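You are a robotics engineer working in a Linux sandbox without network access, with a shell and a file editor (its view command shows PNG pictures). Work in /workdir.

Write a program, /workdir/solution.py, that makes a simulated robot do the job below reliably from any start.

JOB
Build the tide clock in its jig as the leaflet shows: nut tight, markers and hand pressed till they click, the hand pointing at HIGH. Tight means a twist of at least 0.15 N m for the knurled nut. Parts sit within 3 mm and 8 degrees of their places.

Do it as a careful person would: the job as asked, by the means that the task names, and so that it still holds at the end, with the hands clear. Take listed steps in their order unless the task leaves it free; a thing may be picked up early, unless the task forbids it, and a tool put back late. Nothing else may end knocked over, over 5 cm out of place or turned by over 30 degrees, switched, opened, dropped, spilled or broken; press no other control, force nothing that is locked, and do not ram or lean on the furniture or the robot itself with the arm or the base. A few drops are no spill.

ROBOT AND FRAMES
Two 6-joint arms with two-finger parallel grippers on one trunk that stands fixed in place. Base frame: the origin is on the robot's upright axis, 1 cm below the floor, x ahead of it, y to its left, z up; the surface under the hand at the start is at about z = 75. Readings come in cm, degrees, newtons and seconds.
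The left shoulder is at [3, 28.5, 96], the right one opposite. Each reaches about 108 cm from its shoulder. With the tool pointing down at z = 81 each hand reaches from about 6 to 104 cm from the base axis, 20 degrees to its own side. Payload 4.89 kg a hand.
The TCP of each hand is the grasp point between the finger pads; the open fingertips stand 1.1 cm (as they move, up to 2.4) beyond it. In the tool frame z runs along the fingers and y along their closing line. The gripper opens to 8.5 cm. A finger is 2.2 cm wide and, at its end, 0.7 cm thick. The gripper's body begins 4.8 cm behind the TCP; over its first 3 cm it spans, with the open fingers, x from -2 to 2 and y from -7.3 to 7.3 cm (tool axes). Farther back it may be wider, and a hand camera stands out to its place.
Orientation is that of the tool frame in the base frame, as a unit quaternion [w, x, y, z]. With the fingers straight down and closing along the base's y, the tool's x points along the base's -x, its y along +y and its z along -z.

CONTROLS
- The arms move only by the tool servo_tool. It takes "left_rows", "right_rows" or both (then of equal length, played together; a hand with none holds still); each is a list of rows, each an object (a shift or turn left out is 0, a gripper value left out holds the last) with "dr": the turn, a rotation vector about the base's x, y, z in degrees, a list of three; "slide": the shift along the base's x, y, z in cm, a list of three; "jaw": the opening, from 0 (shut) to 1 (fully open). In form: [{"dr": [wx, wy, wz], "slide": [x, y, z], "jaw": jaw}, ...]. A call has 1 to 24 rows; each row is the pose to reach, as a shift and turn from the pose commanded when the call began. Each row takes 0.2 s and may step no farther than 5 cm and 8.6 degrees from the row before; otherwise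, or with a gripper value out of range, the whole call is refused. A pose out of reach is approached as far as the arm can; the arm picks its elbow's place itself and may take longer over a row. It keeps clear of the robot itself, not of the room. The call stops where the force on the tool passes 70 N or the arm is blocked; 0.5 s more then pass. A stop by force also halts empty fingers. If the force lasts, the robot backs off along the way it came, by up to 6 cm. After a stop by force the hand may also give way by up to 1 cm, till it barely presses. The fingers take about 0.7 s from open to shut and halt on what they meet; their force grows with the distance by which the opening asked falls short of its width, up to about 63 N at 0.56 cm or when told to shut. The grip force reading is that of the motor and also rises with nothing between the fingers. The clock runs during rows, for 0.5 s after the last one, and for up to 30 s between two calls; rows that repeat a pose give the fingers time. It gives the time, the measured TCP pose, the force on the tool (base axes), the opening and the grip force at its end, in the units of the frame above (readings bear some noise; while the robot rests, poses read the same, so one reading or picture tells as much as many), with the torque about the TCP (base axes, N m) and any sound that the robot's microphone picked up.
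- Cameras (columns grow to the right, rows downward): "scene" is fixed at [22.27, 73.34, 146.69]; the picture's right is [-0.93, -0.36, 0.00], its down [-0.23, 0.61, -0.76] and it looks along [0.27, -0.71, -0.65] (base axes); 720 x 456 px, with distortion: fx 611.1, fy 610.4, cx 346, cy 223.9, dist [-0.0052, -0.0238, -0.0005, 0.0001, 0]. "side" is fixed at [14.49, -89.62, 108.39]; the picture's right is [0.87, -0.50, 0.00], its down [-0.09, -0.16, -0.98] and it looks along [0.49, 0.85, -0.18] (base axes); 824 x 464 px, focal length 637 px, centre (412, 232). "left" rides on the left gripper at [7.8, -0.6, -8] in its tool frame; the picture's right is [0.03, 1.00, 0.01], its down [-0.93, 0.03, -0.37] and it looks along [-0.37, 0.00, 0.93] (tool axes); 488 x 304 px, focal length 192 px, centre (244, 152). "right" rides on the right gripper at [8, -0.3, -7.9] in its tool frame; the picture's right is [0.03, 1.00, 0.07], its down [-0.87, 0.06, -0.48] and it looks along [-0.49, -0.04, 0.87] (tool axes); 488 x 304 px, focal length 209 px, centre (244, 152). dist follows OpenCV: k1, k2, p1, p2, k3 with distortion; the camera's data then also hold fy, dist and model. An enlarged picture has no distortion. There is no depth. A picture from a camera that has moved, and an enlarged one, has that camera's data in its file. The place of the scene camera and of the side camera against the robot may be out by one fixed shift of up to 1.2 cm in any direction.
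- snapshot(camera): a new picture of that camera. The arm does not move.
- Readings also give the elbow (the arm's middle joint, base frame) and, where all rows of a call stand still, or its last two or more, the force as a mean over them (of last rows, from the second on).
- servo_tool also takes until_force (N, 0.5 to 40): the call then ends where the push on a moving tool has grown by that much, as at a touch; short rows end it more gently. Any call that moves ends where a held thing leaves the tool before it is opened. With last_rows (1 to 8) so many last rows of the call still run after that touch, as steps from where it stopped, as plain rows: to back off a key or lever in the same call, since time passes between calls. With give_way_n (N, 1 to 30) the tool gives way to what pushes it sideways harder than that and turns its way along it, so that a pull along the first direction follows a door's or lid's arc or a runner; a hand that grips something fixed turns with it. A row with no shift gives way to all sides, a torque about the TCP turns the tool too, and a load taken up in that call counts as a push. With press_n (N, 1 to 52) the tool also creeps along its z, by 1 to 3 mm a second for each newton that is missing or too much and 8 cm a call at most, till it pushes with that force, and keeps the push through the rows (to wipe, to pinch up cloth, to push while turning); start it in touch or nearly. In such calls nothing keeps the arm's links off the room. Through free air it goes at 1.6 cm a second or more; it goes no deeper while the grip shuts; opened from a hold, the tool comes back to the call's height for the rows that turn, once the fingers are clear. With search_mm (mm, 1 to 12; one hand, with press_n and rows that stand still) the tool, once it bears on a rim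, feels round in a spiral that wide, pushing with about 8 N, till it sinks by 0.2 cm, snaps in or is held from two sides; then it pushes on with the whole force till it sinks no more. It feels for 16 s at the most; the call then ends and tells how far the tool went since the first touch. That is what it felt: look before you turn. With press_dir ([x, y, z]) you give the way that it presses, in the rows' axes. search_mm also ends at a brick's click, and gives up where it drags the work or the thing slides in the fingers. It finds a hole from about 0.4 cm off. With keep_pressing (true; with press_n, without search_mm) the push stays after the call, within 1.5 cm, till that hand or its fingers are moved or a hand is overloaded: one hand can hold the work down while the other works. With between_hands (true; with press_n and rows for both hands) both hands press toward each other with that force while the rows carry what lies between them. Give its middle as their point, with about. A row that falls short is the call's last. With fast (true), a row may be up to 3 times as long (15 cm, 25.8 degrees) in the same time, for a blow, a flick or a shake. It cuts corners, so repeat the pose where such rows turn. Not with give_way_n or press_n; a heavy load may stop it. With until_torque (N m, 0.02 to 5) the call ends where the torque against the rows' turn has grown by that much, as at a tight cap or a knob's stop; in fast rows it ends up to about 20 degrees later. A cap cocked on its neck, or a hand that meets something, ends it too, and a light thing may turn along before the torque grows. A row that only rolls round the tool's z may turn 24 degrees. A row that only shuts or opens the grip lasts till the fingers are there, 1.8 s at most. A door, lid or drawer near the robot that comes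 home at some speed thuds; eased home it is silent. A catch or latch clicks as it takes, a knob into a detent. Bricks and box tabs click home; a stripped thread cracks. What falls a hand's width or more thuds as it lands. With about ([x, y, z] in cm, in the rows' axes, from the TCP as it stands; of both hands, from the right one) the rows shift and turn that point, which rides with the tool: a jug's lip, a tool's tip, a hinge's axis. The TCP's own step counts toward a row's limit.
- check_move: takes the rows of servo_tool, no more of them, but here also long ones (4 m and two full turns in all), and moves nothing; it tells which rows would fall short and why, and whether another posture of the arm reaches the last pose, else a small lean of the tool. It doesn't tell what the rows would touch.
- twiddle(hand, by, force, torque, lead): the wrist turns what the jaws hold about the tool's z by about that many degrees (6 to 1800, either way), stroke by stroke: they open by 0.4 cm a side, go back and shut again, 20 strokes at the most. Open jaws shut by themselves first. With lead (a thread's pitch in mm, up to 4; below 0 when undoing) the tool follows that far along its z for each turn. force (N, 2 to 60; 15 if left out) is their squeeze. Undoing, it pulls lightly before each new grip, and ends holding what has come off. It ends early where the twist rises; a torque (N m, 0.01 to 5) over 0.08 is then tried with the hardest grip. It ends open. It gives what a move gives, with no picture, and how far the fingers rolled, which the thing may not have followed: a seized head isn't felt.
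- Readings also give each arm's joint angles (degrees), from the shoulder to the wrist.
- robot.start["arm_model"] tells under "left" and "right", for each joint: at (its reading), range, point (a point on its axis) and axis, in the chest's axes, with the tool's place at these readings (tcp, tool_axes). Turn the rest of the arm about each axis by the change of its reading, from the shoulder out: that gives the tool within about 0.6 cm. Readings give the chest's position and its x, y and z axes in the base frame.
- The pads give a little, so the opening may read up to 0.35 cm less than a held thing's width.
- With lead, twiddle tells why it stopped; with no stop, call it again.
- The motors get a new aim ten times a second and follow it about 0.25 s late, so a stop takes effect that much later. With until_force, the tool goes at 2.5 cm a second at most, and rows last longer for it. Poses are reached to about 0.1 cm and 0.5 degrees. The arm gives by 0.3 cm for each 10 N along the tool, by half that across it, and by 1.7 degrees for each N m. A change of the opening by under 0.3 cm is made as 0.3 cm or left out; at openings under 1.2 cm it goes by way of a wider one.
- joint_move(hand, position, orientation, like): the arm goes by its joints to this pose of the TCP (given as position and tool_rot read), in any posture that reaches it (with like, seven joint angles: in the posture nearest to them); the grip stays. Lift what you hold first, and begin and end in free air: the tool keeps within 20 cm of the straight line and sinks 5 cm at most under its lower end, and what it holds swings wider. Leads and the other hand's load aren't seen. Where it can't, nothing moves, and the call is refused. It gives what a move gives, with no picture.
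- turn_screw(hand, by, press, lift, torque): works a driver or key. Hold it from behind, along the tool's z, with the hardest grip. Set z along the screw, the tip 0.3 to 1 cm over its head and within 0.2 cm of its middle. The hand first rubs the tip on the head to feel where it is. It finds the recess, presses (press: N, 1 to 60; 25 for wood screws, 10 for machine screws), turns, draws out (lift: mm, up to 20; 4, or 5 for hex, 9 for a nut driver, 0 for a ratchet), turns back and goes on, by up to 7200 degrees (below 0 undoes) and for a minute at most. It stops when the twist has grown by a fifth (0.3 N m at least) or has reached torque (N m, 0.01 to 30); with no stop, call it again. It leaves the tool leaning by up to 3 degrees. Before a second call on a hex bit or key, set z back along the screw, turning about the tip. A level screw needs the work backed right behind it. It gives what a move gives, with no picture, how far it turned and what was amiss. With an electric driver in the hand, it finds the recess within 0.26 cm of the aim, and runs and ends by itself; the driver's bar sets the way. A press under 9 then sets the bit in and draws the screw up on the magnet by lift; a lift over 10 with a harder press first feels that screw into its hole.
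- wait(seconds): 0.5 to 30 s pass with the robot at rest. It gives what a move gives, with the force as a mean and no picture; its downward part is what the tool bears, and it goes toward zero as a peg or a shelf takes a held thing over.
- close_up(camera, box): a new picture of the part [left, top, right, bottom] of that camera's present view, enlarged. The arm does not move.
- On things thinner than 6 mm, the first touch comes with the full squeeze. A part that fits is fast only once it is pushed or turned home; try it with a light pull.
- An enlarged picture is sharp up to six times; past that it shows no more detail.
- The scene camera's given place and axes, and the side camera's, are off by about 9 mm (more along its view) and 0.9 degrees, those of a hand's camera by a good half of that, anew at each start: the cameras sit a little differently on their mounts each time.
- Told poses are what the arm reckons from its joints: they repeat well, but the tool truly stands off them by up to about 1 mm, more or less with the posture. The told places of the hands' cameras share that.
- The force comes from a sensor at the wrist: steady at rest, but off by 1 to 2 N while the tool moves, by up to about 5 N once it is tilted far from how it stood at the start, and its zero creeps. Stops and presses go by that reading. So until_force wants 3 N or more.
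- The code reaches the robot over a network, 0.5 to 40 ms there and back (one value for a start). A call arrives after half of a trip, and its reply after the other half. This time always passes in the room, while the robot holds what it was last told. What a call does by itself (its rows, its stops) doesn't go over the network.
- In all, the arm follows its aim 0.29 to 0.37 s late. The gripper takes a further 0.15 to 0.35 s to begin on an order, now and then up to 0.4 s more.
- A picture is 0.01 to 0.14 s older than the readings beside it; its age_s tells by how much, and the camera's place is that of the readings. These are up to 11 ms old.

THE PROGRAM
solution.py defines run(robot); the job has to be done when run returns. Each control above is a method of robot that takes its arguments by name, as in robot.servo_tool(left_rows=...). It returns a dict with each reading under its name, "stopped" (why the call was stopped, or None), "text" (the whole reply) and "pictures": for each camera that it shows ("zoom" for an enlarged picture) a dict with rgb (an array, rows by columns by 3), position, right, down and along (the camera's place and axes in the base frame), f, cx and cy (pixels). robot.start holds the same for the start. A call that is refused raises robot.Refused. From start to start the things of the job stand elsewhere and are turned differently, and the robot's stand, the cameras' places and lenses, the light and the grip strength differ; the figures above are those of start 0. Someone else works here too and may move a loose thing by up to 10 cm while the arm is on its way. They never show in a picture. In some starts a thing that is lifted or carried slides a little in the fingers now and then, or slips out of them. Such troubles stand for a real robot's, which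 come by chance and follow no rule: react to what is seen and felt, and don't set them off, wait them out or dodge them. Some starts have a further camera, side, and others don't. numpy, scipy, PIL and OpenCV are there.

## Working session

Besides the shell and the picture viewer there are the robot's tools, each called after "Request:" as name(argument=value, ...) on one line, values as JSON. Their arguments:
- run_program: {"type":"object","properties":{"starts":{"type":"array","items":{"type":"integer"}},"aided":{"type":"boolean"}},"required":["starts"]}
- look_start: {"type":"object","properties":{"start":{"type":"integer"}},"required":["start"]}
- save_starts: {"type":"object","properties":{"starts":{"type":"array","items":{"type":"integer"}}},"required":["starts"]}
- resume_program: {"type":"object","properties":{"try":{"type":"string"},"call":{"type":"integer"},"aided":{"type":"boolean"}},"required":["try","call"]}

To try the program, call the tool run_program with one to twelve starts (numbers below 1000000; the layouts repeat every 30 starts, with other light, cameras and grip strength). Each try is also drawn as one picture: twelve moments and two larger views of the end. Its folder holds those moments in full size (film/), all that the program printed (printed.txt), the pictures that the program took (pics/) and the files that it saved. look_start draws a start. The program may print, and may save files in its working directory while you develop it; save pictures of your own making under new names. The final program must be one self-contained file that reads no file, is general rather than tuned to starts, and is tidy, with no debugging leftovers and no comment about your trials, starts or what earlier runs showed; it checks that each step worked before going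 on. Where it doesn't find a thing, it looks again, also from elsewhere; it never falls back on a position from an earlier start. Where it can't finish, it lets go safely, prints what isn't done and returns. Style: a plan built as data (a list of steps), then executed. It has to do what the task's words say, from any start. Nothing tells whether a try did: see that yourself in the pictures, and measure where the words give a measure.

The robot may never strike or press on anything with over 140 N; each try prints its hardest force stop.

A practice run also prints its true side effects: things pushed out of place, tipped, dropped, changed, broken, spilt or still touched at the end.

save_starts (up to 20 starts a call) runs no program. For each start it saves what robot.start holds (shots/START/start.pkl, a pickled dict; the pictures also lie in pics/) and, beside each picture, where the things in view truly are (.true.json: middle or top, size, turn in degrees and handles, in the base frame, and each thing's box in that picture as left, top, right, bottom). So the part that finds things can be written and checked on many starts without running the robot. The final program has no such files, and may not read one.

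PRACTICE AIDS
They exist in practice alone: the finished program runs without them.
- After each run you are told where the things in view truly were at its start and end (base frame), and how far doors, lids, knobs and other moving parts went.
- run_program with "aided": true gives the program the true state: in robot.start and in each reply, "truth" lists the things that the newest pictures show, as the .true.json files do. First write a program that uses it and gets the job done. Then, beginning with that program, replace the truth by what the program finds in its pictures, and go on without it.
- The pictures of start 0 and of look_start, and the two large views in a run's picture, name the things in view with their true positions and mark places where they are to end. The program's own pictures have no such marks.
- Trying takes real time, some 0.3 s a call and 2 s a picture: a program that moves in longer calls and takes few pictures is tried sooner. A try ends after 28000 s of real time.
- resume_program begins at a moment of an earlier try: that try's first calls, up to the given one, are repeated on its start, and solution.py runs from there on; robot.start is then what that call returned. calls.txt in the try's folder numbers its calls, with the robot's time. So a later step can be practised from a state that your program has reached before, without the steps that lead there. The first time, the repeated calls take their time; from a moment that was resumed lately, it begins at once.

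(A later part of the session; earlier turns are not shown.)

Request:
resume_program(try="046_start260", call=415)

```text
start 260: the program ran to its end; ended at 1080 s after 274 calls; force stops 0; side effects: none; picture: runs/048_start260/film.png
truly, at the start (base frame, cm): clock movement middle [40.8, 26.2, 75.9], turned 60.0 degrees; tide dial middle [59.8, 24.0, 78.1], turned -95.0 degrees; dial washer middle [47.9, -17.1, 74.9], turned -35.0 degrees; sea glass marker middle [58.5, -19.4, 75.2], turned -116.0 degrees; sea glass marker middle [52.5, -22.7, 75.2], turned -163.0 degrees; sea glass marker middle [50.0, -39.8, 74.2], turned 162.0 degrees; sea glass marker middle [60.1, -42.0, 74.2], turned -109.0 degrees; sea glass marker middle [57.3, -23.9, 75.2], turned -161.0 degrees; sea glass marker middle [56.3, -15.2, 74.6], turned -88.0 degrees; sea glass marker middle [56.2, -28.5, 75.2], turned -134.0 degrees; sea glass marker middle [61.0, -29.7, 75.2], turned -124.0 degrees; sea glass marker middle [63.7, -16.6, 74.2], turned 114.0 degrees; sea glass marker middle [51.4, -27.3, 75.2], turned 76.0 degrees; sea glass marker middle [55.0, -13.8, 74.2], turned -57.0 degrees; sea glass marker middle [71.0, -28.2, 74.2], turned -63.0 degrees; knurled nut middle [37.9, -23.3, 73.8], turned 110.0 degrees
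truly, at the end (base frame, cm): clock movement middle [57.5, -1.0, 77.2], turned -95.0 degrees; tide dial middle [56.2, -0.9, 77.0], turned -95.0 degrees; dial washer middle [56.2, -0.9, 77.7], turned -21.0 degrees; sea glass marker middle [63.6, -1.6, 77.8], turned -121.0 degrees; sea glass marker middle [62.3, -5.2, 77.8], turned -123.0 degrees; sea glass marker middle [51.9, -7.0, 77.8], turned -161.0 degrees; sea glass marker middle [56.9, 6.5, 77.8], turned -154.0 degrees; sea glass marker middle [59.4, -7.7, 77.8], turned -136.0 degrees; sea glass marker middle [49.5, -4.1, 77.8], turned 85.0 degrees; sea glass marker middle [48.8, -0.3, 77.8], turned -139.0 degrees; sea glass marker middle [50.1, 3.3, 77.8], turned -84.0 degrees; sea glass marker middle [63.0, 2.2, 77.8], turned -143.0 degrees; sea glass marker middle [55.6, -8.4, 77.8], turned 71.0 degrees; sea glass marker middle [53.1, 5.8, 77.8], turned -66.0 degrees; sea glass marker middle [60.5, 5.1, 77.8], turned -79.0 degrees; knurled nut middle [56.2, -0.9, 78.3], turned -22.0 degrees
DONE
```

```bash
cd /workdir && rm -rf src_bak048 && cp -r src src_bak048 && cd dev && python final.py && cp ../solution.py solution_049.py && cd .. && wc -l solution.py && grep -n -e "note(" -e "open(" -e truth -e pickle solution.py
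```

```text
undefined set()
unused method hues
 unused method darkness
set() 2498 lines
2498 solution.py
```

Request:
run_program(starts=[114,115,116,118,119,120,121,122,123,267,500,530])

```text
start 114: the simulator could not run this start; take another

start 115: the simulator could not run this start; take another

start 116: the simulator could not run this start; take another

start 118: the simulator could not run this start; take another

start 119: the simulator could not run this start; take another

start 120: the simulator could not run this start; take another

start 121: the simulator could not run this start; take another

start 122: the simulator could not run this start; take another

start 123: the simulator could not run this start; take another

start 267: the simulator could not run this start; take another

start 500: the simulator could not run this start; take another

start 530: the simulator could not run this start; take another
```

```bash
cd /workdir; ls -la runs | tail -8; df -h . | tail -1; free -m; ps aux --sort=-%mem | head -6; python -c "import solution; print('imports fine')"
```

```text
drwxr-xr-x   4 agent agent 4096 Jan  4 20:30 046_start110
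drwxr-xr-x   4 agent agent 4096 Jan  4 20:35 046_start170
drwxr-xr-x   4 agent agent 4096 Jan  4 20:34 046_start230
drwxr-xr-x   4 agent agent 4096 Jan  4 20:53 046_start260
drwxr-xr-x   4 agent agent 4096 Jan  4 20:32 046_start350
drwxr-xr-x   4 agent agent 4096 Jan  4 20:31 046_start470
drwxr-xr-x   4 agent agent 4096 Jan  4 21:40 047_start110
drwxr-xr-x   4 agent agent 4096 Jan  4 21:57 048_start260
/dev/vda        252G  5.9G   76G   8% /
               total        used        free      shared  buff/cache   available
Mem:            3984         315        3692          13         201        3669
Swap:              0           0           0
USER       PID %CPU %MEM    VSZ   RSS TTY      STAT START   TIME COMMAND
root         1  0.4  0.3  68420 15584 ?        S<Ll 07:43   3:58 /process_api --firecracker-init --addr 0.0.0.0:2024 --max-ws-buffer-size 32768 --block-local-connections --log-vsock-port 5002 --control-vsock-port 5001 --listen-vsock-port 2024 --tcp-readiness-only --auth-required
agent      449  0.0  0.1   6420  5448 ?        Ss   07:43   0:00 bash /dev/fd/3
agent    17755  0.0  0.1   7112  4216 ?        R    21:58   0:00 ps aux --sort=-%mem
agent    17746  0.0  0.0   6420  3656 ?        S    21:58   0:00 bash /dev/fd/3
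imports fine
```

Request:
run_program(starts=[124])

```text
start 124: the program ran to its end; ended at 1071 s after 678 calls; force stops 0; side effects: none; picture: runs/050_start124/film.png
truly, at the start (base frame, cm): clock movement middle [46.4, -4.8, 76.6], turned -8.0 degrees; tide dial middle [60.8, 14.9, 79.1], turned -41.0 degrees; dial washer middle [56.0, -22.7, 75.7], turned 17.0 degrees; sea glass marker middle [68.8, -32.0, 75.9], turned 138.0 degrees; sea glass marker middle [70.8, -22.5, 75.9], turned -167.0 degrees; sea glass marker middle [84.4, -28.0, 75.0], turned 83.0 degrees; sea glass marker middle [62.1, -43.4, 75.0], turned 36.0 degrees; sea glass marker middle [62.1, -25.0, 75.9], turned 42.0 degrees; sea glass marker middle [67.6, -27.8, 75.9], turned -10.0 degrees; sea glass marker middle [66.5, -23.7, 75.9], turned 158.0 degrees; sea glass marker middle [72.0, -26.6, 75.9], turned 77.0 degrees; sea glass marker middle [65.5, -12.1, 75.0], turned -83.0 degrees; sea glass marker middle [61.0, -20.8, 75.9], turned 165.0 degrees; sea glass marker middle [58.3, -32.3, 75.4], turned 48.0 degrees; sea glass marker middle [69.6, -18.4, 75.9], turned 152.0 degrees; knurled nut middle [47.6, -24.1, 74.6], turned 17.0 degrees
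truly, at the end (base frame, cm): clock movement middle [61.8, -0.3, 77.7], turned -87.0 degrees; tide dial middle [60.6, -0.4, 77.5], turned -86.0 degrees; dial washer middle [60.7, -0.5, 78.2], turned 46.0 degrees; sea glass marker middle [67.4, 0.0, 78.3], turned -173.0 degrees; sea glass marker middle [57.6, -6.4, 78.3], turned -132.0 degrees; sea glass marker middle [55.0, -4.1, 78.3], turned -85.0 degrees; sea glass marker middle [60.2, 6.3, 78.3], turned -28.0 degrees; sea glass marker middle [66.7, -3.4, 78.3], turned 106.0 degrees; sea glass marker middle [64.4, -6.0, 78.3], turned 23.0 degrees; sea glass marker middle [53.9, -0.8, 78.3], turned -138.0 degrees; sea glass marker middle [56.9, 5.2, 78.3], turned 110.0 degrees; sea glass marker middle [63.6, 5.7, 78.3], turned -11.0 degrees; sea glass marker middle [61.1, -7.1, 78.3], turned -146.0 degrees; sea glass marker middle [66.2, 3.3, 78.3], turned -145.0 degrees; sea glass marker middle [54.6, 2.6, 78.3], turned -160.0 degrees; knurled nut middle [60.7, -0.4, 78.7], turned -115.0 degrees
The tide clock is built.
```

Request:
run_program(starts=[144,145,146,148,149,150,151,152,153,297,560,590])

```text
start 144: the program ran to its end; ended at 1158 s after 716 calls; force stops 0; side effects: none; picture: runs/051_start144/film.png
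truly, at the start (base frame, cm): clock movement middle [33.0, 23.1, 77.0], turned -179.0 degrees; tide dial middle [50.5, 29.1, 79.4], turned -176.0 degrees; dial washer middle [47.5, -7.7, 76.1], turned -163.0 degrees; sea glass marker middle [58.3, -19.2, 76.4], turned 103.0 degrees; sea glass marker middle [50.2, -2.1, 75.4], turned 126.0 degrees; sea glass marker middle [78.1, -16.5, 75.5], turned -10.0 degrees; sea glass marker middle [52.9, -24.1, 75.5], turned -61.0 degrees; sea glass marker middle [53.5, -15.4, 76.4], turned 102.0 degrees; sea glass marker middle [53.1, -11.1, 76.4], turned 40.0 degrees; sea glass marker middle [57.9, -15.0, 76.4], turned 30.0 degrees; sea glass marker middle [67.7, -13.4, 75.5], turned 160.0 degrees; sea glass marker middle [65.7, -0.3, 75.5], turned 69.0 degrees; sea glass marker middle [66.7, -4.2, 75.5], turned 180.0 degrees; sea glass marker middle [61.6, -6.1, 76.4], turned -110.0 degrees; sea glass marker middle [57.5, -10.7, 76.4], turned 147.0 degrees; knurled nut middle [47.5, -10.1, 75.5], turned -168.0 degrees
truly, at the end (base frame, cm): clock movement middle [52.6, 10.3, 78.2], turned -85.0 degrees; tide dial middle [51.5, 10.1, 77.9], turned -84.0 degrees; dial washer middle [51.5, 10.2, 78.6], turned 154.0 degrees; sea glass marker middle [58.1, 10.8, 78.7], turned 94.0 degrees; sea glass marker middle [48.7, 4.1, 78.7], turned -70.0 degrees; sea glass marker middle [46.1, 6.3, 78.7], turned 29.0 degrees; sea glass marker middle [52.1, 3.5, 78.7], turned -99.0 degrees; sea glass marker middle [55.4, 4.7, 78.7], turned 123.0 degrees; sea glass marker middle [57.6, 7.4, 78.7], turned 60.0 degrees; sea glass marker middle [44.8, 9.5, 78.7], turned 20.0 degrees; sea glass marker middle [56.9, 14.0, 78.7],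 turned -24.0 degrees; sea glass marker middle [54.3, 16.2, 78.7], turned -54.0 degrees; sea glass marker middle [50.8, 16.8, 78.7], turned -99.0 degrees; sea glass marker middle [47.6, 15.6, 78.7], turned -120.0 degrees; sea glass marker middle [45.4, 12.9, 78.7], turned -161.0 degrees; knurled nut middle [51.5, 10.2, 79.1], turned 88.0 degrees
The tide clock is built.

start 145: the program ran to its end; ended at 1104 s after 681 calls; force stops 0; side effects: none; picture: runs/051_start145/film.png
truly, at the start (base frame, cm): clock movement middle [25.5, 16.9, 76.2], turned -16.0 degrees; tide dial middle [45.8, 31.1, 78.6], turned 11.0 degrees; dial washer middle [30.5, -3.7, 75.3], turned -167.0 degrees; sea glass marker middle [35.7, -3.4, 75.5], turned -118.0 degrees; sea glass marker middle [35.5, -7.7, 75.5], turned -177.0 degrees; sea glass marker middle [47.2, -27.2, 74.6], turned 18.0 degrees; sea glass marker middle [35.3, -11.9, 75.5], turned 9.0 degrees; sea glass marker middle [35.2, -16.1, 75.5], turned -95.0 degrees; sea glass marker middle [58.0, 5.9, 74.6], turned 147.0 degrees; sea glass marker middle [39.6, -16.3, 75.5], turned -66.0 degrees; sea glass marker middle [53.5, -10.9, 74.6], turned -112.0 degrees; sea glass marker middle [52.0, -0.7, 74.6], turned 168.0 degrees; sea glass marker middle [56.3, -0.8, 74.6], turned -156.0 degrees; sea glass marker middle [39.9, -7.8, 75.5], turned 139.0 degrees; sea glass marker middle [39.8, -12.1, 75.5], turned 151.0 degrees; knurled nut middle [30.5, -7.3, 74.6], turned 20.0 degrees
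truly, at the end (base frame, cm): clock movement middle [46.0, 13.6, 77.3], turned -91.0 degrees; tide dial middle [44.8, 13.6, 77.1], turned -91.0 degrees; dial washer middle [44.9, 13.6, 77.8], turned -162.0 degrees; sea glass marker middle [51.5, 13.5, 77.8], turned -120.0 degrees; sea glass marker middle [48.1, 7.9, 77.8], turned -177.0 degrees; sea glass marker middle [41.4, 8.0, 77.8], turned 149.0 degrees; sea glass marker middle [44.7, 7.0, 77.8], turned 8.0 degrees; sea glass marker middle [50.5, 10.2, 77.8], turned -50.0 degrees; sea glass marker middle [39.0, 10.4, 77.8], turned -91.0 degrees; sea glass marker middle [38.2, 13.7, 77.8], turned -67.0 degrees; sea glass marker middle [50.6, 16.9, 77.8], turned -67.0 degrees; sea glass marker middle [48.2, 19.3, 77.8], turned -105.0 degrees; sea glass marker middle [44.9, 20.3, 77.8], turned -91.0 degrees; sea glass marker middle [41.6, 19.4, 77.8], turned 138.0 degrees; sea glass marker middle [39.1, 17.0, 77.8], turned 165.0 degrees; knurled nut middle [44.9, 13.6, 78.3], turned -108.0 degrees
The tide clock is built.

start 146: the program ran to its end; ended at 1204 s after 749 calls; force stops 0; side effects: none; picture: runs/051_start146/film.png
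truly, at the start (base frame, cm): clock movement middle [54.2, 31.8, 76.2], turned 36.0 degrees; tide dial middle [70.4, 23.9, 78.6], turned -153.0 degrees; dial washer middle [59.6, -12.8, 75.3], turned 7.0 degrees; sea glass marker middle [64.3, -21.6, 75.6], turned 93.0 degrees; sea glass marker middle [52.5, -3.1, 74.6], turned -37.0 degrees; sea glass marker middle [69.7, -35.0, 74.6], turned -10.0 degrees; sea glass marker middle [66.0, -31.4, 74.6], turned -63.0 degrees; sea glass marker middle [69.3, -17.6, 75.6], turned -84.0 degrees; sea glass marker middle [79.6, -11.3, 74.6], turned 46.0 degrees; sea glass marker middle [68.5, -26.4, 75.6], turned 25.0 degrees; sea glass marker middle [76.4, -24.2, 75.0], turned -95.0 degrees; sea glass marker middle [66.9, -8.4, 74.6], turned 168.0 degrees; sea glass marker middle [82.2, -22.7, 74.6], turned -105.0 degrees; sea glass marker middle [64.7, -17.2, 75.6], turned -114.0 degrees; sea glass marker middle [68.9, -22.0, 75.6], turned 98.0 degrees; knurled nut middle [53.4, -14.4, 74.2], turned 0.0 degrees
truly, at the end (base frame, cm): clock movement middle [68.8, 3.8, 77.4], turned -95.0 degrees; tide dial middle [67.7, 3.9, 77.2], turned -95.0 degrees; dial washer middle [67.7, 4.0, 77.9], turned 11.0 degrees; sea glass marker middle [74.6, 3.4, 78.0], turned 88.0 degrees; sea glass marker middle [61.4, 1.0, 78.0], turned 120.0 degrees; sea glass marker middle [63.7, -1.8, 78.0], turned 103.0 degrees; sea glass marker middle [68.2, 10.8, 78.0], turned 101.0 degrees; sea glass marker middle [73.3, 0.0, 78.0], turned -73.0 degrees; sea glass marker middle [70.6, -2.3, 78.0], turned 175.0 degrees; sea glass marker middle [60.8, 4.5, 78.0], turned 10.0 degrees; sea glass marker middle [73.9, 6.9, 78.0], turned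 24.0 degrees; sea glass marker middle [71.6, 9.6, 78.0], turned -80.0 degrees; sea glass marker middle [67.1, -3.0, 78.0], turned -170.0 degrees; sea glass marker middle [62.0, 7.9, 78.0], turned -74.0 degrees; sea glass marker middle [64.7, 10.2, 78.0], turned 123.0 degrees; knurled nut middle [67.6, 3.9, 78.4], turned 52.0 degrees
The tide clock is built.

start 148: the program ran to its end; ended at 1317 s after 823 calls; force stops 0; side effects: none; picture: runs/051_start148/film.png
truly, at the start (base frame, cm): clock movement middle [36.0, 35.9, 75.6], turned -100.0 degrees; tide dial middle [51.2, 28.7, 77.9], turned 90.0 degrees; dial washer middle [38.2, -3.8, 74.6], turned 171.0 degrees; sea glass marker middle [49.0, -11.2, 74.9], turned -163.0 degrees; sea glass marker middle [44.3, -11.6, 74.9], turned 138.0 degrees; sea glass marker middle [58.5, -25.7, 74.0], turned -3.0 degrees; sea glass marker middle [42.3, -27.5, 74.0], turned 49.0 degrees; sea glass marker middle [63.0, -13.1, 74.0], turned -35.0 degrees; sea glass marker middle [48.2, -2.4, 74.9], turned -87.0 degrees; sea glass marker middle [44.0, -7.2, 74.9], turned 21.0 degrees; sea glass marker middle [48.6, -6.8, 74.9], turned 129.0 degrees; sea glass marker middle [58.1, -0.5, 74.0], turned 38.0 degrees; sea glass marker middle [58.3, -9.5, 74.0], turned 68.0 degrees; sea glass marker middle [58.0, 4.6, 74.2], turned -3.0 degrees; sea glass marker middle [70.6, -18.5, 73.9], turned 17.0 degrees; knurled nut middle [32.1, 2.4, 73.6], turned 92.0 degrees
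truly, at the end (base frame, cm): clock movement middle [47.7, 11.5, 76.8], turned -91.0 degrees; tide dial middle [46.5, 11.5, 76.5], turned -91.0 degrees; dial washer middle [46.4, 11.5, 77.2], turned -167.0 degrees; sea glass marker middle [53.4, 11.4, 77.3], turned -164.0 degrees; sea glass marker middle [52.5, 8.0, 77.3], turned -178.0 degrees; sea glass marker middle [43.0, 5.5, 77.3], turned 133.0 degrees; sea glass marker middle [46.6, 18.4, 77.3], turned 104.0 degrees; sea glass marker middle [40.4, 8.1, 77.3], turned -45.0 degrees; sea glass marker middle [49.9, 5.5, 77.3], turned -103.0 degrees; sea glass marker middle [39.6, 11.6, 77.3], turned 29.0 degrees; sea glass marker middle [40.5, 15.0, 77.3], turned 158.0 degrees; sea glass marker middle [52.5, 14.9, 77.3], turned -91.0 degrees; sea glass marker middle [46.4, 4.6, 77.3], turned -170.0 degrees; sea glass marker middle [43.1, 17.6, 77.3], turned 13.0 degrees; sea glass marker middle [50.0, 17.5, 77.3], turned -76.0 degrees; knurled nut middle [46.5, 11.5, 77.8], turned -77.0 degrees
find the dial, the jig and the leaflet: no clear way for the left arm
find the dial, the jig and the leaflet: no clear way for the left arm
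press the white marker in at 3 o'clock: the white marker is no longer where it was
press the aqua marker in at 8 o'clock: the aqua marker was not gripped
The tide clock is built.

start 149: the program ran to its end; ended at 991 s after 626 calls; force stops 0; side effects: none; picture: runs/051_start149/film.png
truly, at the start (base frame, cm): clock movement middle [47.2, 22.5, 75.7], turned 65.0 degrees; tide dial middle [62.7, 26.1, 78.1], turned -121.0 degrees; dial washer middle [54.6, -12.4, 74.7], turned -161.0 degrees; sea glass marker middle [60.4, -15.2, 75.0], turned -59.0 degrees; sea glass marker middle [59.1, -3.0, 74.1], turned 124.0 degrees; sea glass marker middle [82.6, -21.2, 74.1], turned -179.0 degrees; sea glass marker middle [64.8, -14.4, 75.0], turned -93.0 degrees; sea glass marker middle [62.0, -23.7, 75.0], turned -42.0 degrees; sea glass marker middle [76.8, -7.3, 74.1], turned 131.0 degrees; sea glass marker middle [70.0, -17.8, 75.0], turned -137.0 degrees; sea glass marker middle [65.6, -18.6, 75.0], turned -3.0 degrees; sea glass marker middle [64.7, -4.8, 74.1], turned 5.0 degrees; sea glass marker middle [77.9, -17.0, 74.1], turned 20.0 degrees; sea glass marker middle [61.2, -19.5, 75.0], turned 119.0 degrees; sea glass marker middle [63.7, -31.6, 74.1], turned 74.0 degrees; knurled nut middle [42.1, -6.1, 73.7], turned 26.0 degrees
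truly, at the end (base frame, cm): clock movement middle [64.1, 8.9, 76.8], turned -88.0 degrees; tide dial middle [62.9, 8.8, 76.6], turned -88.0 degrees; dial washer middle [63.0, 8.8, 77.3], turned -143.0 degrees; sea glass marker middle [69.7, 9.1, 77.4], turned -87.0 degrees; sea glass marker middle [57.2, 5.2, 77.4], turned -149.0 degrees; sea glass marker middle [66.5, 3.1, 77.4], turned -120.0 degrees; sea glass marker middle [63.1, 2.1, 77.4], turned -121.0 degrees; sea glass marker middle [68.9, 5.6, 77.4], turned 51.0 degrees; sea glass marker middle [59.7, 2.8, 77.4], turned 166.0 degrees; sea glass marker middle [56.2, 8.6, 77.4], turned -120.0 degrees; sea glass marker middle [59.3, 14.6, 77.4], turned 14.0 degrees; sea glass marker middle [68.7, 12.4, 77.4], turned -72.0 degrees; sea glass marker middle [62.7, 15.6, 77.4], turned 122.0 degrees; sea glass marker middle [56.9, 12.0, 77.4], turned 166.0 degrees; sea glass marker middle [66.1, 14.8, 77.4], turned -95.0 degrees; knurled nut middle [62.9, 8.8, 77.8], turned -61.0 degrees
The tide clock is built.

start 150: the program ran to its end; ended at 1064 s after 681 calls; force stops 0; side effects: none; picture: runs/051_start150/film.png
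truly, at the start (base frame, cm): clock movement middle [39.4, 19.2, 77.3], turned 13.0 degrees; tide dial middle [58.3, 31.4, 79.7], turned -14.0 degrees; dial washer middle [55.5, -9.3, 76.4], turned -175.0 degrees; sea glass marker middle [58.5, -22.4, 76.7], turned -84.0 degrees; sea glass marker middle [51.9, -21.8, 76.2], turned 117.0 degrees; sea glass marker middle [64.5, -29.4, 75.8], turned -3.0 degrees; sea glass marker middle [64.3, -14.8, 76.7], turned -51.0 degrees; sea glass marker middle [68.7, -15.6, 76.7], turned -166.0 degrees; sea glass marker middle [69.1, -3.9, 75.8], turned 73.0 degrees; sea glass marker middle [56.2, -15.4, 76.2], turned 2.0 degrees; sea glass marker middle [67.2, -24.0, 76.7], turned -150.0 degrees; sea glass marker middle [69.4, -11.4, 76.7], turned 20.0 degrees; sea glass marker middle [68.0, -19.8, 76.7], turned -25.0 degrees; sea glass marker middle [60.7, -9.9, 76.7], turned -138.0 degrees; sea glass marker middle [63.6, -19.0, 76.7], turned 121.0 degrees; knurled nut middle [41.9, -2.0, 75.4], turned 170.0 degrees
truly, at the end (base frame, cm): clock movement middle [61.0, 8.1, 78.5], turned -88.0 degrees; tide dial middle [59.8, 8.1, 78.3], turned -88.0 degrees; dial washer middle [59.8, 8.0, 78.9], turned -171.0 degrees; sea glass marker middle [66.5, 8.3, 79.0], turned -52.0 degrees; sea glass marker middle [56.7, 2.2, 79.0], turned 138.0 degrees; sea glass marker middle [54.2, 4.6, 79.0], turned -43.0 degrees; sea glass marker middle [60.1, 1.4, 79.0], turned -48.0 degrees; sea glass marker middle [65.7, 5.0, 79.0], turned -133.0 degrees; sea glass marker middle [63.4, 2.4, 79.0], turned -178.0 degrees; sea glass marker middle [53.2, 7.9, 79.0], turned 124.0 degrees; sea glass marker middle [62.9, 14.0, 79.0],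 turned -87.0 degrees; sea glass marker middle [65.5, 11.6, 79.0], turned -53.0 degrees; sea glass marker middle [59.6, 14.8, 79.0], turned -38.0 degrees; sea glass marker middle [53.9, 11.2, 79.0], turned -90.0 degrees; sea glass marker middle [56.3, 13.8, 79.0], turned 138.0 degrees; knurled nut middle [59.8, 8.1, 79.5], turned 69.0 degrees
The tide clock is built.

start 151: the program ran to its end; ended at 1003 s after 608 calls; force stops 0; side effects: none; picture: runs/051_start151/film.png
truly, at the start (base frame, cm): clock movement middle [43.2, 17.7, 77.5], turned 84.0 degrees; tide dial middle [64.6, 22.9, 79.9], turned 15.0 degrees; dial washer middle [47.6, -17.5, 76.5], turned -27.0 degrees; sea glass marker middle [58.2, -18.5, 76.8], turned 119.0 degrees; sea glass marker middle [53.3, -17.8, 76.8], turned -180.0 degrees; sea glass marker middle [73.5, -36.8, 75.8], turned 80.0 degrees; sea glass marker middle [56.9, -40.6, 75.8], turned -168.0 degrees; sea glass marker middle [71.0, -25.7, 75.8], turned -71.0 degrees; sea glass marker middle [56.9, -27.8, 76.8], turned 133.0 degrees; sea glass marker middle [62.5, -23.8, 76.8], turned 156.0 degrees; sea glass marker middle [57.6, -23.1, 76.8], turned 77.0 degrees; sea glass marker middle [73.3, -9.3, 75.8], turned -31.0 degrees; sea glass marker middle [52.7, -22.5, 76.8], turned -9.0 degrees; sea glass marker middle [52.0, -27.1, 76.8], turned -129.0 degrees; sea glass marker middle [83.2, -30.7, 75.8], turned 70.0 degrees; knurled nut middle [47.3, -21.2, 75.8], turned -8.0 degrees
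truly, at the end (base frame, cm): clock movement middle [61.8, -2.6, 78.8], turned -92.0 degrees; tide dial middle [60.5, -2.5, 78.5], turned -93.0 degrees; dial washer middle [60.5, -2.5, 79.3], turned -32.0 degrees; sea glass marker middle [67.9, -2.9, 79.4], turned 116.0 degrees; sea glass marker middle [66.7, -6.5, 79.4], turned -152.0 degrees; sea glass marker middle [53.9, -5.9, 79.4], turned -18.0 degrees; sea glass marker middle [60.9, 4.8, 79.4], turned -152.0 degrees; sea glass marker middle [56.5, -8.8, 79.4], turned 178.0 degrees; sea glass marker middle [63.9, -9.1, 79.4], turned 131.0 degrees; sea glass marker middle [53.1, -2.2, 79.4], turned -177.0 degrees; sea glass marker middle [57.1, 4.0, 79.4], turned 103.0 degrees; sea glass marker middle [64.5, 3.7, 79.4], turned -111.0 degrees; sea glass marker middle [60.1, -9.9, 79.4], turned -27.0 degrees; sea glass marker middle [54.3, 1.5, 79.4], turned -87.0 degrees; sea glass marker middle [67.1, 0.8, 79.4], turned 68.0 degrees; knurled nut middle [60.5, -2.6, 79.9], turned 9.0 degrees
The tide clock is built.

start 152: the program ran to its end; ended at 1186 s after 747 calls; force stops 0; side effects: none; picture: runs/051_start152/film.png
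truly, at the start (base frame, cm): clock movement middle [28.0, 33.6, 76.1], turned 88.0 degrees; tide dial middle [48.5, 38.8, 78.5], turned -50.0 degrees; dial washer middle [43.1, -3.9, 75.1], turned 165.0 degrees; sea glass marker middle [57.9, -13.9, 75.4], turned -25.0 degrees; sea glass marker middle [44.0, -0.3, 74.4], turned 1.0 degrees; sea glass marker middle [69.0, -14.4, 74.4], turned -94.0 degrees; sea glass marker middle [53.0, -13.5, 75.4], turned -102.0 degrees; sea glass marker middle [47.8, -17.8, 75.4], turned -155.0 degrees; sea glass marker middle [63.0, 4.4, 74.4], turned 38.0 degrees; sea glass marker middle [48.5, -8.5, 75.4], turned -18.0 degrees; sea glass marker middle [48.1, -13.2, 75.4], turned -90.0 degrees; sea glass marker middle [53.7, -4.2, 75.4], turned 128.0 degrees; sea glass marker middle [64.2, -5.9, 74.4], turned -6.0 degrees; sea glass marker middle [53.3, -8.9, 75.4], turned 49.0 degrees; sea glass marker middle [63.1, -23.6, 74.4], turned 12.0 degrees; knurled nut middle [32.2, -0.6, 74.0], turned 74.0 degrees
truly, at the end (base frame, cm): clock movement middle [49.8, 13.2, 77.4], turned -85.0 degrees; tide dial middle [48.6, 13.1, 77.1], turned -84.0 degrees; dial washer middle [48.5, 13.1, 77.9], turned 169.0 degrees; sea glass marker middle [55.9, 13.8, 78.0], turned -5.0 degrees; sea glass marker middle [45.5, 6.4, 78.0], turned -129.0 degrees; sea glass marker middle [52.8, 7.1, 78.0], turned -174.0 degrees; sea glass marker middle [49.3, 5.8, 78.0], turned -97.0 degrees; sea glass marker middle [55.2, 10.1, 78.0], turned -134.0 degrees; sea glass marker middle [42.6, 8.8, 78.0], turned -55.0 degrees; sea glass marker middle [41.3, 12.4, 78.0], turned 3.0 degrees; sea glass marker middle [41.9, 16.1, 78.0], turned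 -55.0 degrees; sea glass marker middle [51.6, 19.8, 78.0], turned 120.0 degrees; sea glass marker middle [47.9, 20.4, 78.0], turned 127.0 degrees; sea glass marker middle [44.3, 19.1, 78.0], turned 70.0 degrees; sea glass marker middle [54.5, 17.4, 78.0], turned 123.0 degrees; knurled nut middle [48.5, 13.1, 78.4], turned 169.0 degrees
set the movement into the jig: the left arm was stopped on its way
press the aqua marker in at 5 o'clock: the fingers met something beside the aqua marker
press the green marker in at 11 o'clock: the green marker was not gripped
The tide clock is built.

start 153: the program ran to its end; ended at 1144 s after 735 calls; force stops 0; side effects: none; picture: runs/051_start153/film.png
truly, at the start (base frame, cm): clock movement middle [44.6, 18.4, 75.7], turned -132.0 degrees; tide dial middle [57.8, 30.4, 78.0], turned -91.0 degrees; dial washer middle [56.3, -13.9, 74.7], turned -165.0 degrees; sea glass marker middle [72.0, -16.7, 75.0], turned -28.0 degrees; sea glass marker middle [62.4, -17.5, 75.0], turned -153.0 degrees; sea glass marker middle [77.8, -27.5, 74.0], turned -11.0 degrees; sea glass marker middle [51.4, -22.6, 74.0], turned -91.0 degrees; sea glass marker middle [67.2, -17.1, 75.0], turned 144.0 degrees; sea glass marker middle [76.7, -9.8, 74.0], turned -144.0 degrees; sea glass marker middle [67.6, -21.7, 75.0], turned 63.0 degrees; sea glass marker middle [81.4, -23.2, 74.0], turned -74.0 degrees; sea glass marker middle [66.8, -12.5, 75.0], turned 110.0 degrees; sea glass marker middle [62.8, -22.1, 75.0], turned 100.0 degrees; sea glass marker middle [62.0, -13.0, 75.0], turned 37.0 degrees; sea glass marker middle [71.0, -32.9, 74.0], turned 9.0 degrees; knurled nut middle [44.2, -15.1, 73.6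], turned 157.0 degrees
truly, at the end (base frame, cm): clock movement middle [64.3, 3.5, 77.0], turned -85.0 degrees; tide dial middle [63.1, 3.4, 76.7], turned -84.0 degrees; dial washer middle [63.2, 3.4, 77.4], turned -161.0 degrees; sea glass marker middle [70.3, 4.1, 77.5], turned -23.0 degrees; sea glass marker middle [69.7, 0.5, 77.5], turned -147.0 degrees; sea glass marker middle [57.2, -0.8, 77.5], turned -104.0 degrees; sea glass marker middle [62.4, 10.6, 77.5], turned -145.0 degrees; sea glass marker middle [67.3, -2.4, 77.5], turned 120.0 degrees; sea glass marker middle [60.1, -3.1, 77.5], turned -128.0 degrees; sea glass marker middle [55.9, 2.7, 77.5], turned 53.0 degrees; sea glass marker middle [69.0, 7.6, 77.5], turned -114.0 degrees; sea glass marker middle [58.9, 9.3, 77.5], turned 131.0 degrees; sea glass marker middle [63.8, -3.7, 77.5], turned 76.0 degrees; sea glass marker middle [56.5, 6.4, 77.5], turned 72.0 degrees; sea glass marker middle [66.1, 10.0, 77.5], turned -25.0 degrees; knurled nut middle [63.1, 3.4, 78.0], turned 157.0 degrees
set the movement into the jig: the movement is no longer where it was
set the movement into the jig: no clear way for the left arm
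The tide clock is built.

start 297: the program ran to its end; ended at 1048 s after 673 calls; force stops 0; side effects: none; picture: runs/051_start297/film.png
truly, at the start (base frame, cm): clock movement middle [69.9, 29.2, 76.2], turned -24.0 degrees; tide dial middle [84.7, 36.0, 78.7], turned -170.0 degrees; dial washer middle [75.9, -13.3, 75.3], turned 160.0 degrees; sea glass marker middle [79.3, -27.1, 75.5], turned 51.0 degrees; sea glass marker middle [66.6, -6.4, 74.6], turned -138.0 degrees; sea glass marker middle [88.6, -28.5, 75.5], turned -16.0 degrees; sea glass marker middle [85.3, -18.9, 75.5], turned 132.0 degrees; sea glass marker middle [89.2, -24.1, 75.5], turned -115.0 degrees; sea glass marker middle [88.3, -5.6, 74.6], turned 13.0 degrees; sea glass marker middle [83.9, -27.8, 75.5], turned 101.0 degrees; sea glass marker middle [89.9, -19.6, 75.5], turned 139.0 degrees; sea glass marker middle [77.9, -5.4, 74.6], turned -155.0 degrees; sea glass marker middle [84.6, -23.4, 75.5], turned 24.0 degrees; sea glass marker middle [74.8, -19.0, 75.0], turned 57.0 degrees; sea glass marker middle [80.6, -18.2, 75.5], turned -141.0 degrees; knurled nut middle [61.4, -2.6, 74.2], turned 129.0 degrees
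truly, at the end (base frame, cm): clock movement middle [81.2, 6.8, 77.5], turned -92.0 degrees; tide dial middle [80.0, 6.8, 77.2], turned -92.0 degrees; dial washer middle [80.0, 6.9, 77.9], turned 171.0 degrees; sea glass marker middle [87.0, 6.6, 78.0], turned 79.0 degrees; sea glass marker middle [73.8, 3.5, 78.0], turned -47.0 degrees; sea glass marker middle [85.9, 3.1, 78.0], turned -137.0 degrees; sea glass marker middle [80.2, 13.9, 78.0], turned 160.0 degrees; sea glass marker middle [83.3, 0.6, 78.0], turned -116.0 degrees; sea glass marker middle [76.2, 0.9, 78.0], turned 160.0 degrees; sea glass marker middle [72.9, 7.1, 78.0], turned 130.0 degrees; sea glass marker middle [76.7, 13.1, 78.0], turned 167.0 degrees; sea glass marker middle [86.2, 10.2, 78.0], turned -62.0 degrees; sea glass marker middle [79.7, -0.2, 78.0], turned 6.0 degrees; sea glass marker middle [83.7, 12.8, 78.0], turned 95.0 degrees; sea glass marker middle [74.0, 10.6, 78.0], turned -98.0 degrees; knurled nut middle [80.0, 6.8, 78.5], turned 42.0 degrees
The tide clock is built.

start 560: the program ran to its end; ended at 1128 s after 708 calls; force stops 0; side effects: none; picture: runs/051_start560/film.png
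truly, at the start (base frame, cm): clock movement middle [40.8, 26.2, 75.9], turned 60.0 degrees; tide dial middle [59.8, 24.0, 78.1], turned -95.0 degrees; dial washer middle [47.9, -17.1, 74.9], turned -35.0 degrees; sea glass marker middle [58.5, -19.4, 75.2], turned -116.0 degrees; sea glass marker middle [52.5, -22.7, 75.2], turned -163.0 degrees; sea glass marker middle [50.0, -39.8, 74.2], turned 162.0 degrees; sea glass marker middle [60.1, -42.0, 74.2], turned -109.0 degrees; sea glass marker middle [57.3, -23.9, 75.2], turned -161.0 degrees; sea glass marker middle [57.5, -14.2, 74.2], turned -39.0 degrees; sea glass marker middle [56.2, -28.5, 75.2], turned -134.0 degrees; sea glass marker middle [61.0, -29.7, 75.2], turned -124.0 degrees; sea glass marker middle [63.3, -15.1, 74.2], turned -62.0 degrees; sea glass marker middle [51.4, -27.3, 75.2], turned 76.0 degrees; sea glass marker middle [55.0, -13.6, 74.2], turned 138.0 degrees; sea glass marker middle [71.0, -28.2, 74.2], turned -63.0 degrees; knurled nut middle [37.9, -23.3, 73.8], turned 110.0 degrees
truly, at the end (base frame, cm): clock movement middle [57.5, -1.0, 77.2], turned -95.0 degrees; tide dial middle [56.2, -0.9, 77.0], turned -95.0 degrees; dial washer middle [56.1, -0.9, 77.7], turned -25.0 degrees; sea glass marker middle [63.6, -1.5, 77.8], turned -121.0 degrees; sea glass marker middle [62.3, -5.1, 77.8], turned -122.0 degrees; sea glass marker middle [49.4, -4.1, 77.8], turned -155.0 degrees; sea glass marker middle [56.8, 6.5, 77.8], turned -154.0 degrees; sea glass marker middle [59.4, -7.6, 77.8], turned -135.0 degrees; sea glass marker middle [51.9, -7.0, 77.8], turned 100.0 degrees; sea glass marker middle [48.8, -0.3, 77.8], turned -138.0 degrees; sea glass marker middle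 [53.0, 5.9, 77.8], turned -98.0 degrees; sea glass marker middle [60.4, 5.2, 77.8], turned 135.0 degrees; sea glass marker middle [55.6, -8.3, 77.8], turned 71.0 degrees; sea glass marker middle [50.1, 3.4, 77.8], turned 172.0 degrees; sea glass marker middle [62.9, 2.3, 77.8], turned 144.0 degrees; knurled nut middle [56.2, -0.9, 78.3], turned -16.0 degrees
The tide clock is built.

start 590: the program ran to its end; ended at 1089 s after 705 calls; force stops 0; side effects: none; picture: runs/051_start590/film.png
truly, at the start (base frame, cm): clock movement middle [40.8, 26.2, 75.9], turned 60.0 degrees; tide dial middle [59.8, 24.0, 78.1], turned -95.0 degrees; dial washer middle [47.9, -17.1, 74.9], turned -35.0 degrees; sea glass marker middle [58.5, -19.4, 75.2], turned -116.0 degrees; sea glass marker middle [52.5, -22.7, 75.2], turned -163.0 degrees; sea glass marker middle [50.0, -39.8, 74.2], turned 162.0 degrees; sea glass marker middle [60.1, -42.0, 74.2], turned -109.0 degrees; sea glass marker middle [57.3, -23.9, 75.2], turned -161.0 degrees; sea glass marker middle [56.9, -14.9, 74.6], turned -91.0 degrees; sea glass marker middle [56.2, -28.5, 75.2], turned -134.0 degrees; sea glass marker middle [61.0, -29.7, 75.2], turned -124.0 degrees; sea glass marker middle [62.6, -14.6, 74.2], turned -62.0 degrees; sea glass marker middle [51.4, -27.3, 75.2], turned 76.0 degrees; sea glass marker middle [53.9, -13.8, 74.2], turned 97.0 degrees; sea glass marker middle [71.0, -28.2, 74.2], turned -63.0 degrees; knurled nut middle [37.9, -23.3, 73.8], turned 110.0 degrees
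truly, at the end (base frame, cm): clock movement middle [57.5, -1.0, 77.2], turned -95.0 degrees; tide dial middle [56.2, -0.8, 77.0], turned -95.0 degrees; dial washer middle [56.2, -0.9, 77.7], turned -25.0 degrees; sea glass marker middle [63.6, -1.5, 77.8], turned -120.0 degrees; sea glass marker middle [62.3, -5.1, 77.8], turned -124.0 degrees; sea glass marker middle [51.9, -6.9, 77.8], turned -152.0 degrees; sea glass marker middle [56.8, 6.6, 77.8], turned -154.0 degrees; sea glass marker middle [59.3, -7.6, 77.8], turned -136.0 degrees; sea glass marker middle [49.4, -4.0, 77.8], turned -64.0 degrees; sea glass marker middle [48.7, -0.2, 77.8], turned -138.0 degrees; sea glass marker middle [50.0, 3.4, 77.8], turned -84.0 degrees; sea glass marker middle [62.9, 2.3, 77.8], turned -6.0 degrees; sea glass marker middle [55.5, -8.3, 77.8], turned 71.0 degrees; sea glass marker middle [53.0, 5.9, 77.8], turned -142.0 degrees; sea glass marker middle [60.4, 5.3, 77.8], turned -79.0 degrees; knurled nut middle [56.2, -0.9, 78.3], turned -6.0 degrees
The tide clock is built.
```

```bash
cd /workdir && cat dev/ends.py; python dev/ends.py 05 2>&1 | tail -3; python -c "
from PIL import Image; print(Image.open('v/ends.png').size)"; for d in runs/05[01]_*; do echo $d $(grep -c -i "snap\|click" $d/calls.txt) $(grep -c -i "thud" $d/calls.txt); done; head -5 runs/051_start152/calls.txt | cut -c1-300
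```

```text
import sys,glob,os
from PIL import Image, ImageDraw
ims=[]
for r in sys.argv[1:]:
    for d in sorted(glob.glob(f'/workdir/runs/{r}_start*'),key=lambda s:int(s.split('start')[-1])):
        f=sorted(glob.glob(d+'/pics/*.png'),key=lambda s:int(os.path.basename(s).split('_')[0]))[-1]
        im=Image.open(f).convert('RGB');w,h=im.size;im=im.crop(((w-int(h*1.2))//2,0,(w+int(h*1.2))//2,h)).resize((384,320))
        ImageDraw.Draw(im).text((4,4),d.split('/')[-1],fill='yellow');ims.append(im)
c=4;M=Image.new('RGB',(384*c,320*((len(ims)+c-1)//c)))
for i,im in enumerate(ims): M.paste(im,(384*(i%c),320*(i//c)))
M.save('/workdir/v/ends.png')
    encoder.setimage(im.im, extents)
    ~~~~~~~~~~~~~~~~^^^^^^^^^^^^^^^^
ValueError: cannot write empty image
runs/050_start124 4 0
runs/051_start144 4 0
runs/051_start145 4 0
runs/051_start146 4 0
runs/051_start148 6 0
runs/051_start149 4 0
runs/051_start150 4 0
runs/051_start151 4 0
runs/051_start152 4 0
runs/051_start153 4 0
runs/051_start297 4 0
runs/051_start560 4 0
runs/051_start590 4 0
1 0.1 s snapshot
2 0.1 s snapshot
3 1.3 s servo_tool
4 2.6 s servo_tool
5 2.6 s check_moveTraceback (most recent call last):
  File "<string>", line 2, in <module>
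    from PIL import Image; print(Image.open('v/ends.png').size)
                                 ~~~~~~~~~~^^^^^^^^^^^^^^
    raise UnidentifiedImageError(msg)
PIL.UnidentifiedImageError: cannot identify image file 'v/ends.png'
```

View /workdir/v/ends.png

```bash
cd /workdir && python dev/ends.py 050 051; grep -v -e "servo_tool$" -e "check_move$" -e "close_up$" -e "snapshot$" runs/051_start152/calls.txt | head -20 | cut -c1-220; echo; grep -v -e "servo_tool$" -e "check_move$" -e "close_up$" -e "snapshot$" runs/044_start108/calls.txt | head -8 | cut -c1-220
```

```text
232 357.5 s twiddle
235 437.4 s twiddle

235 363.0 s twiddle
238 434.1 s twiddle
241 453.8 s twiddle
```

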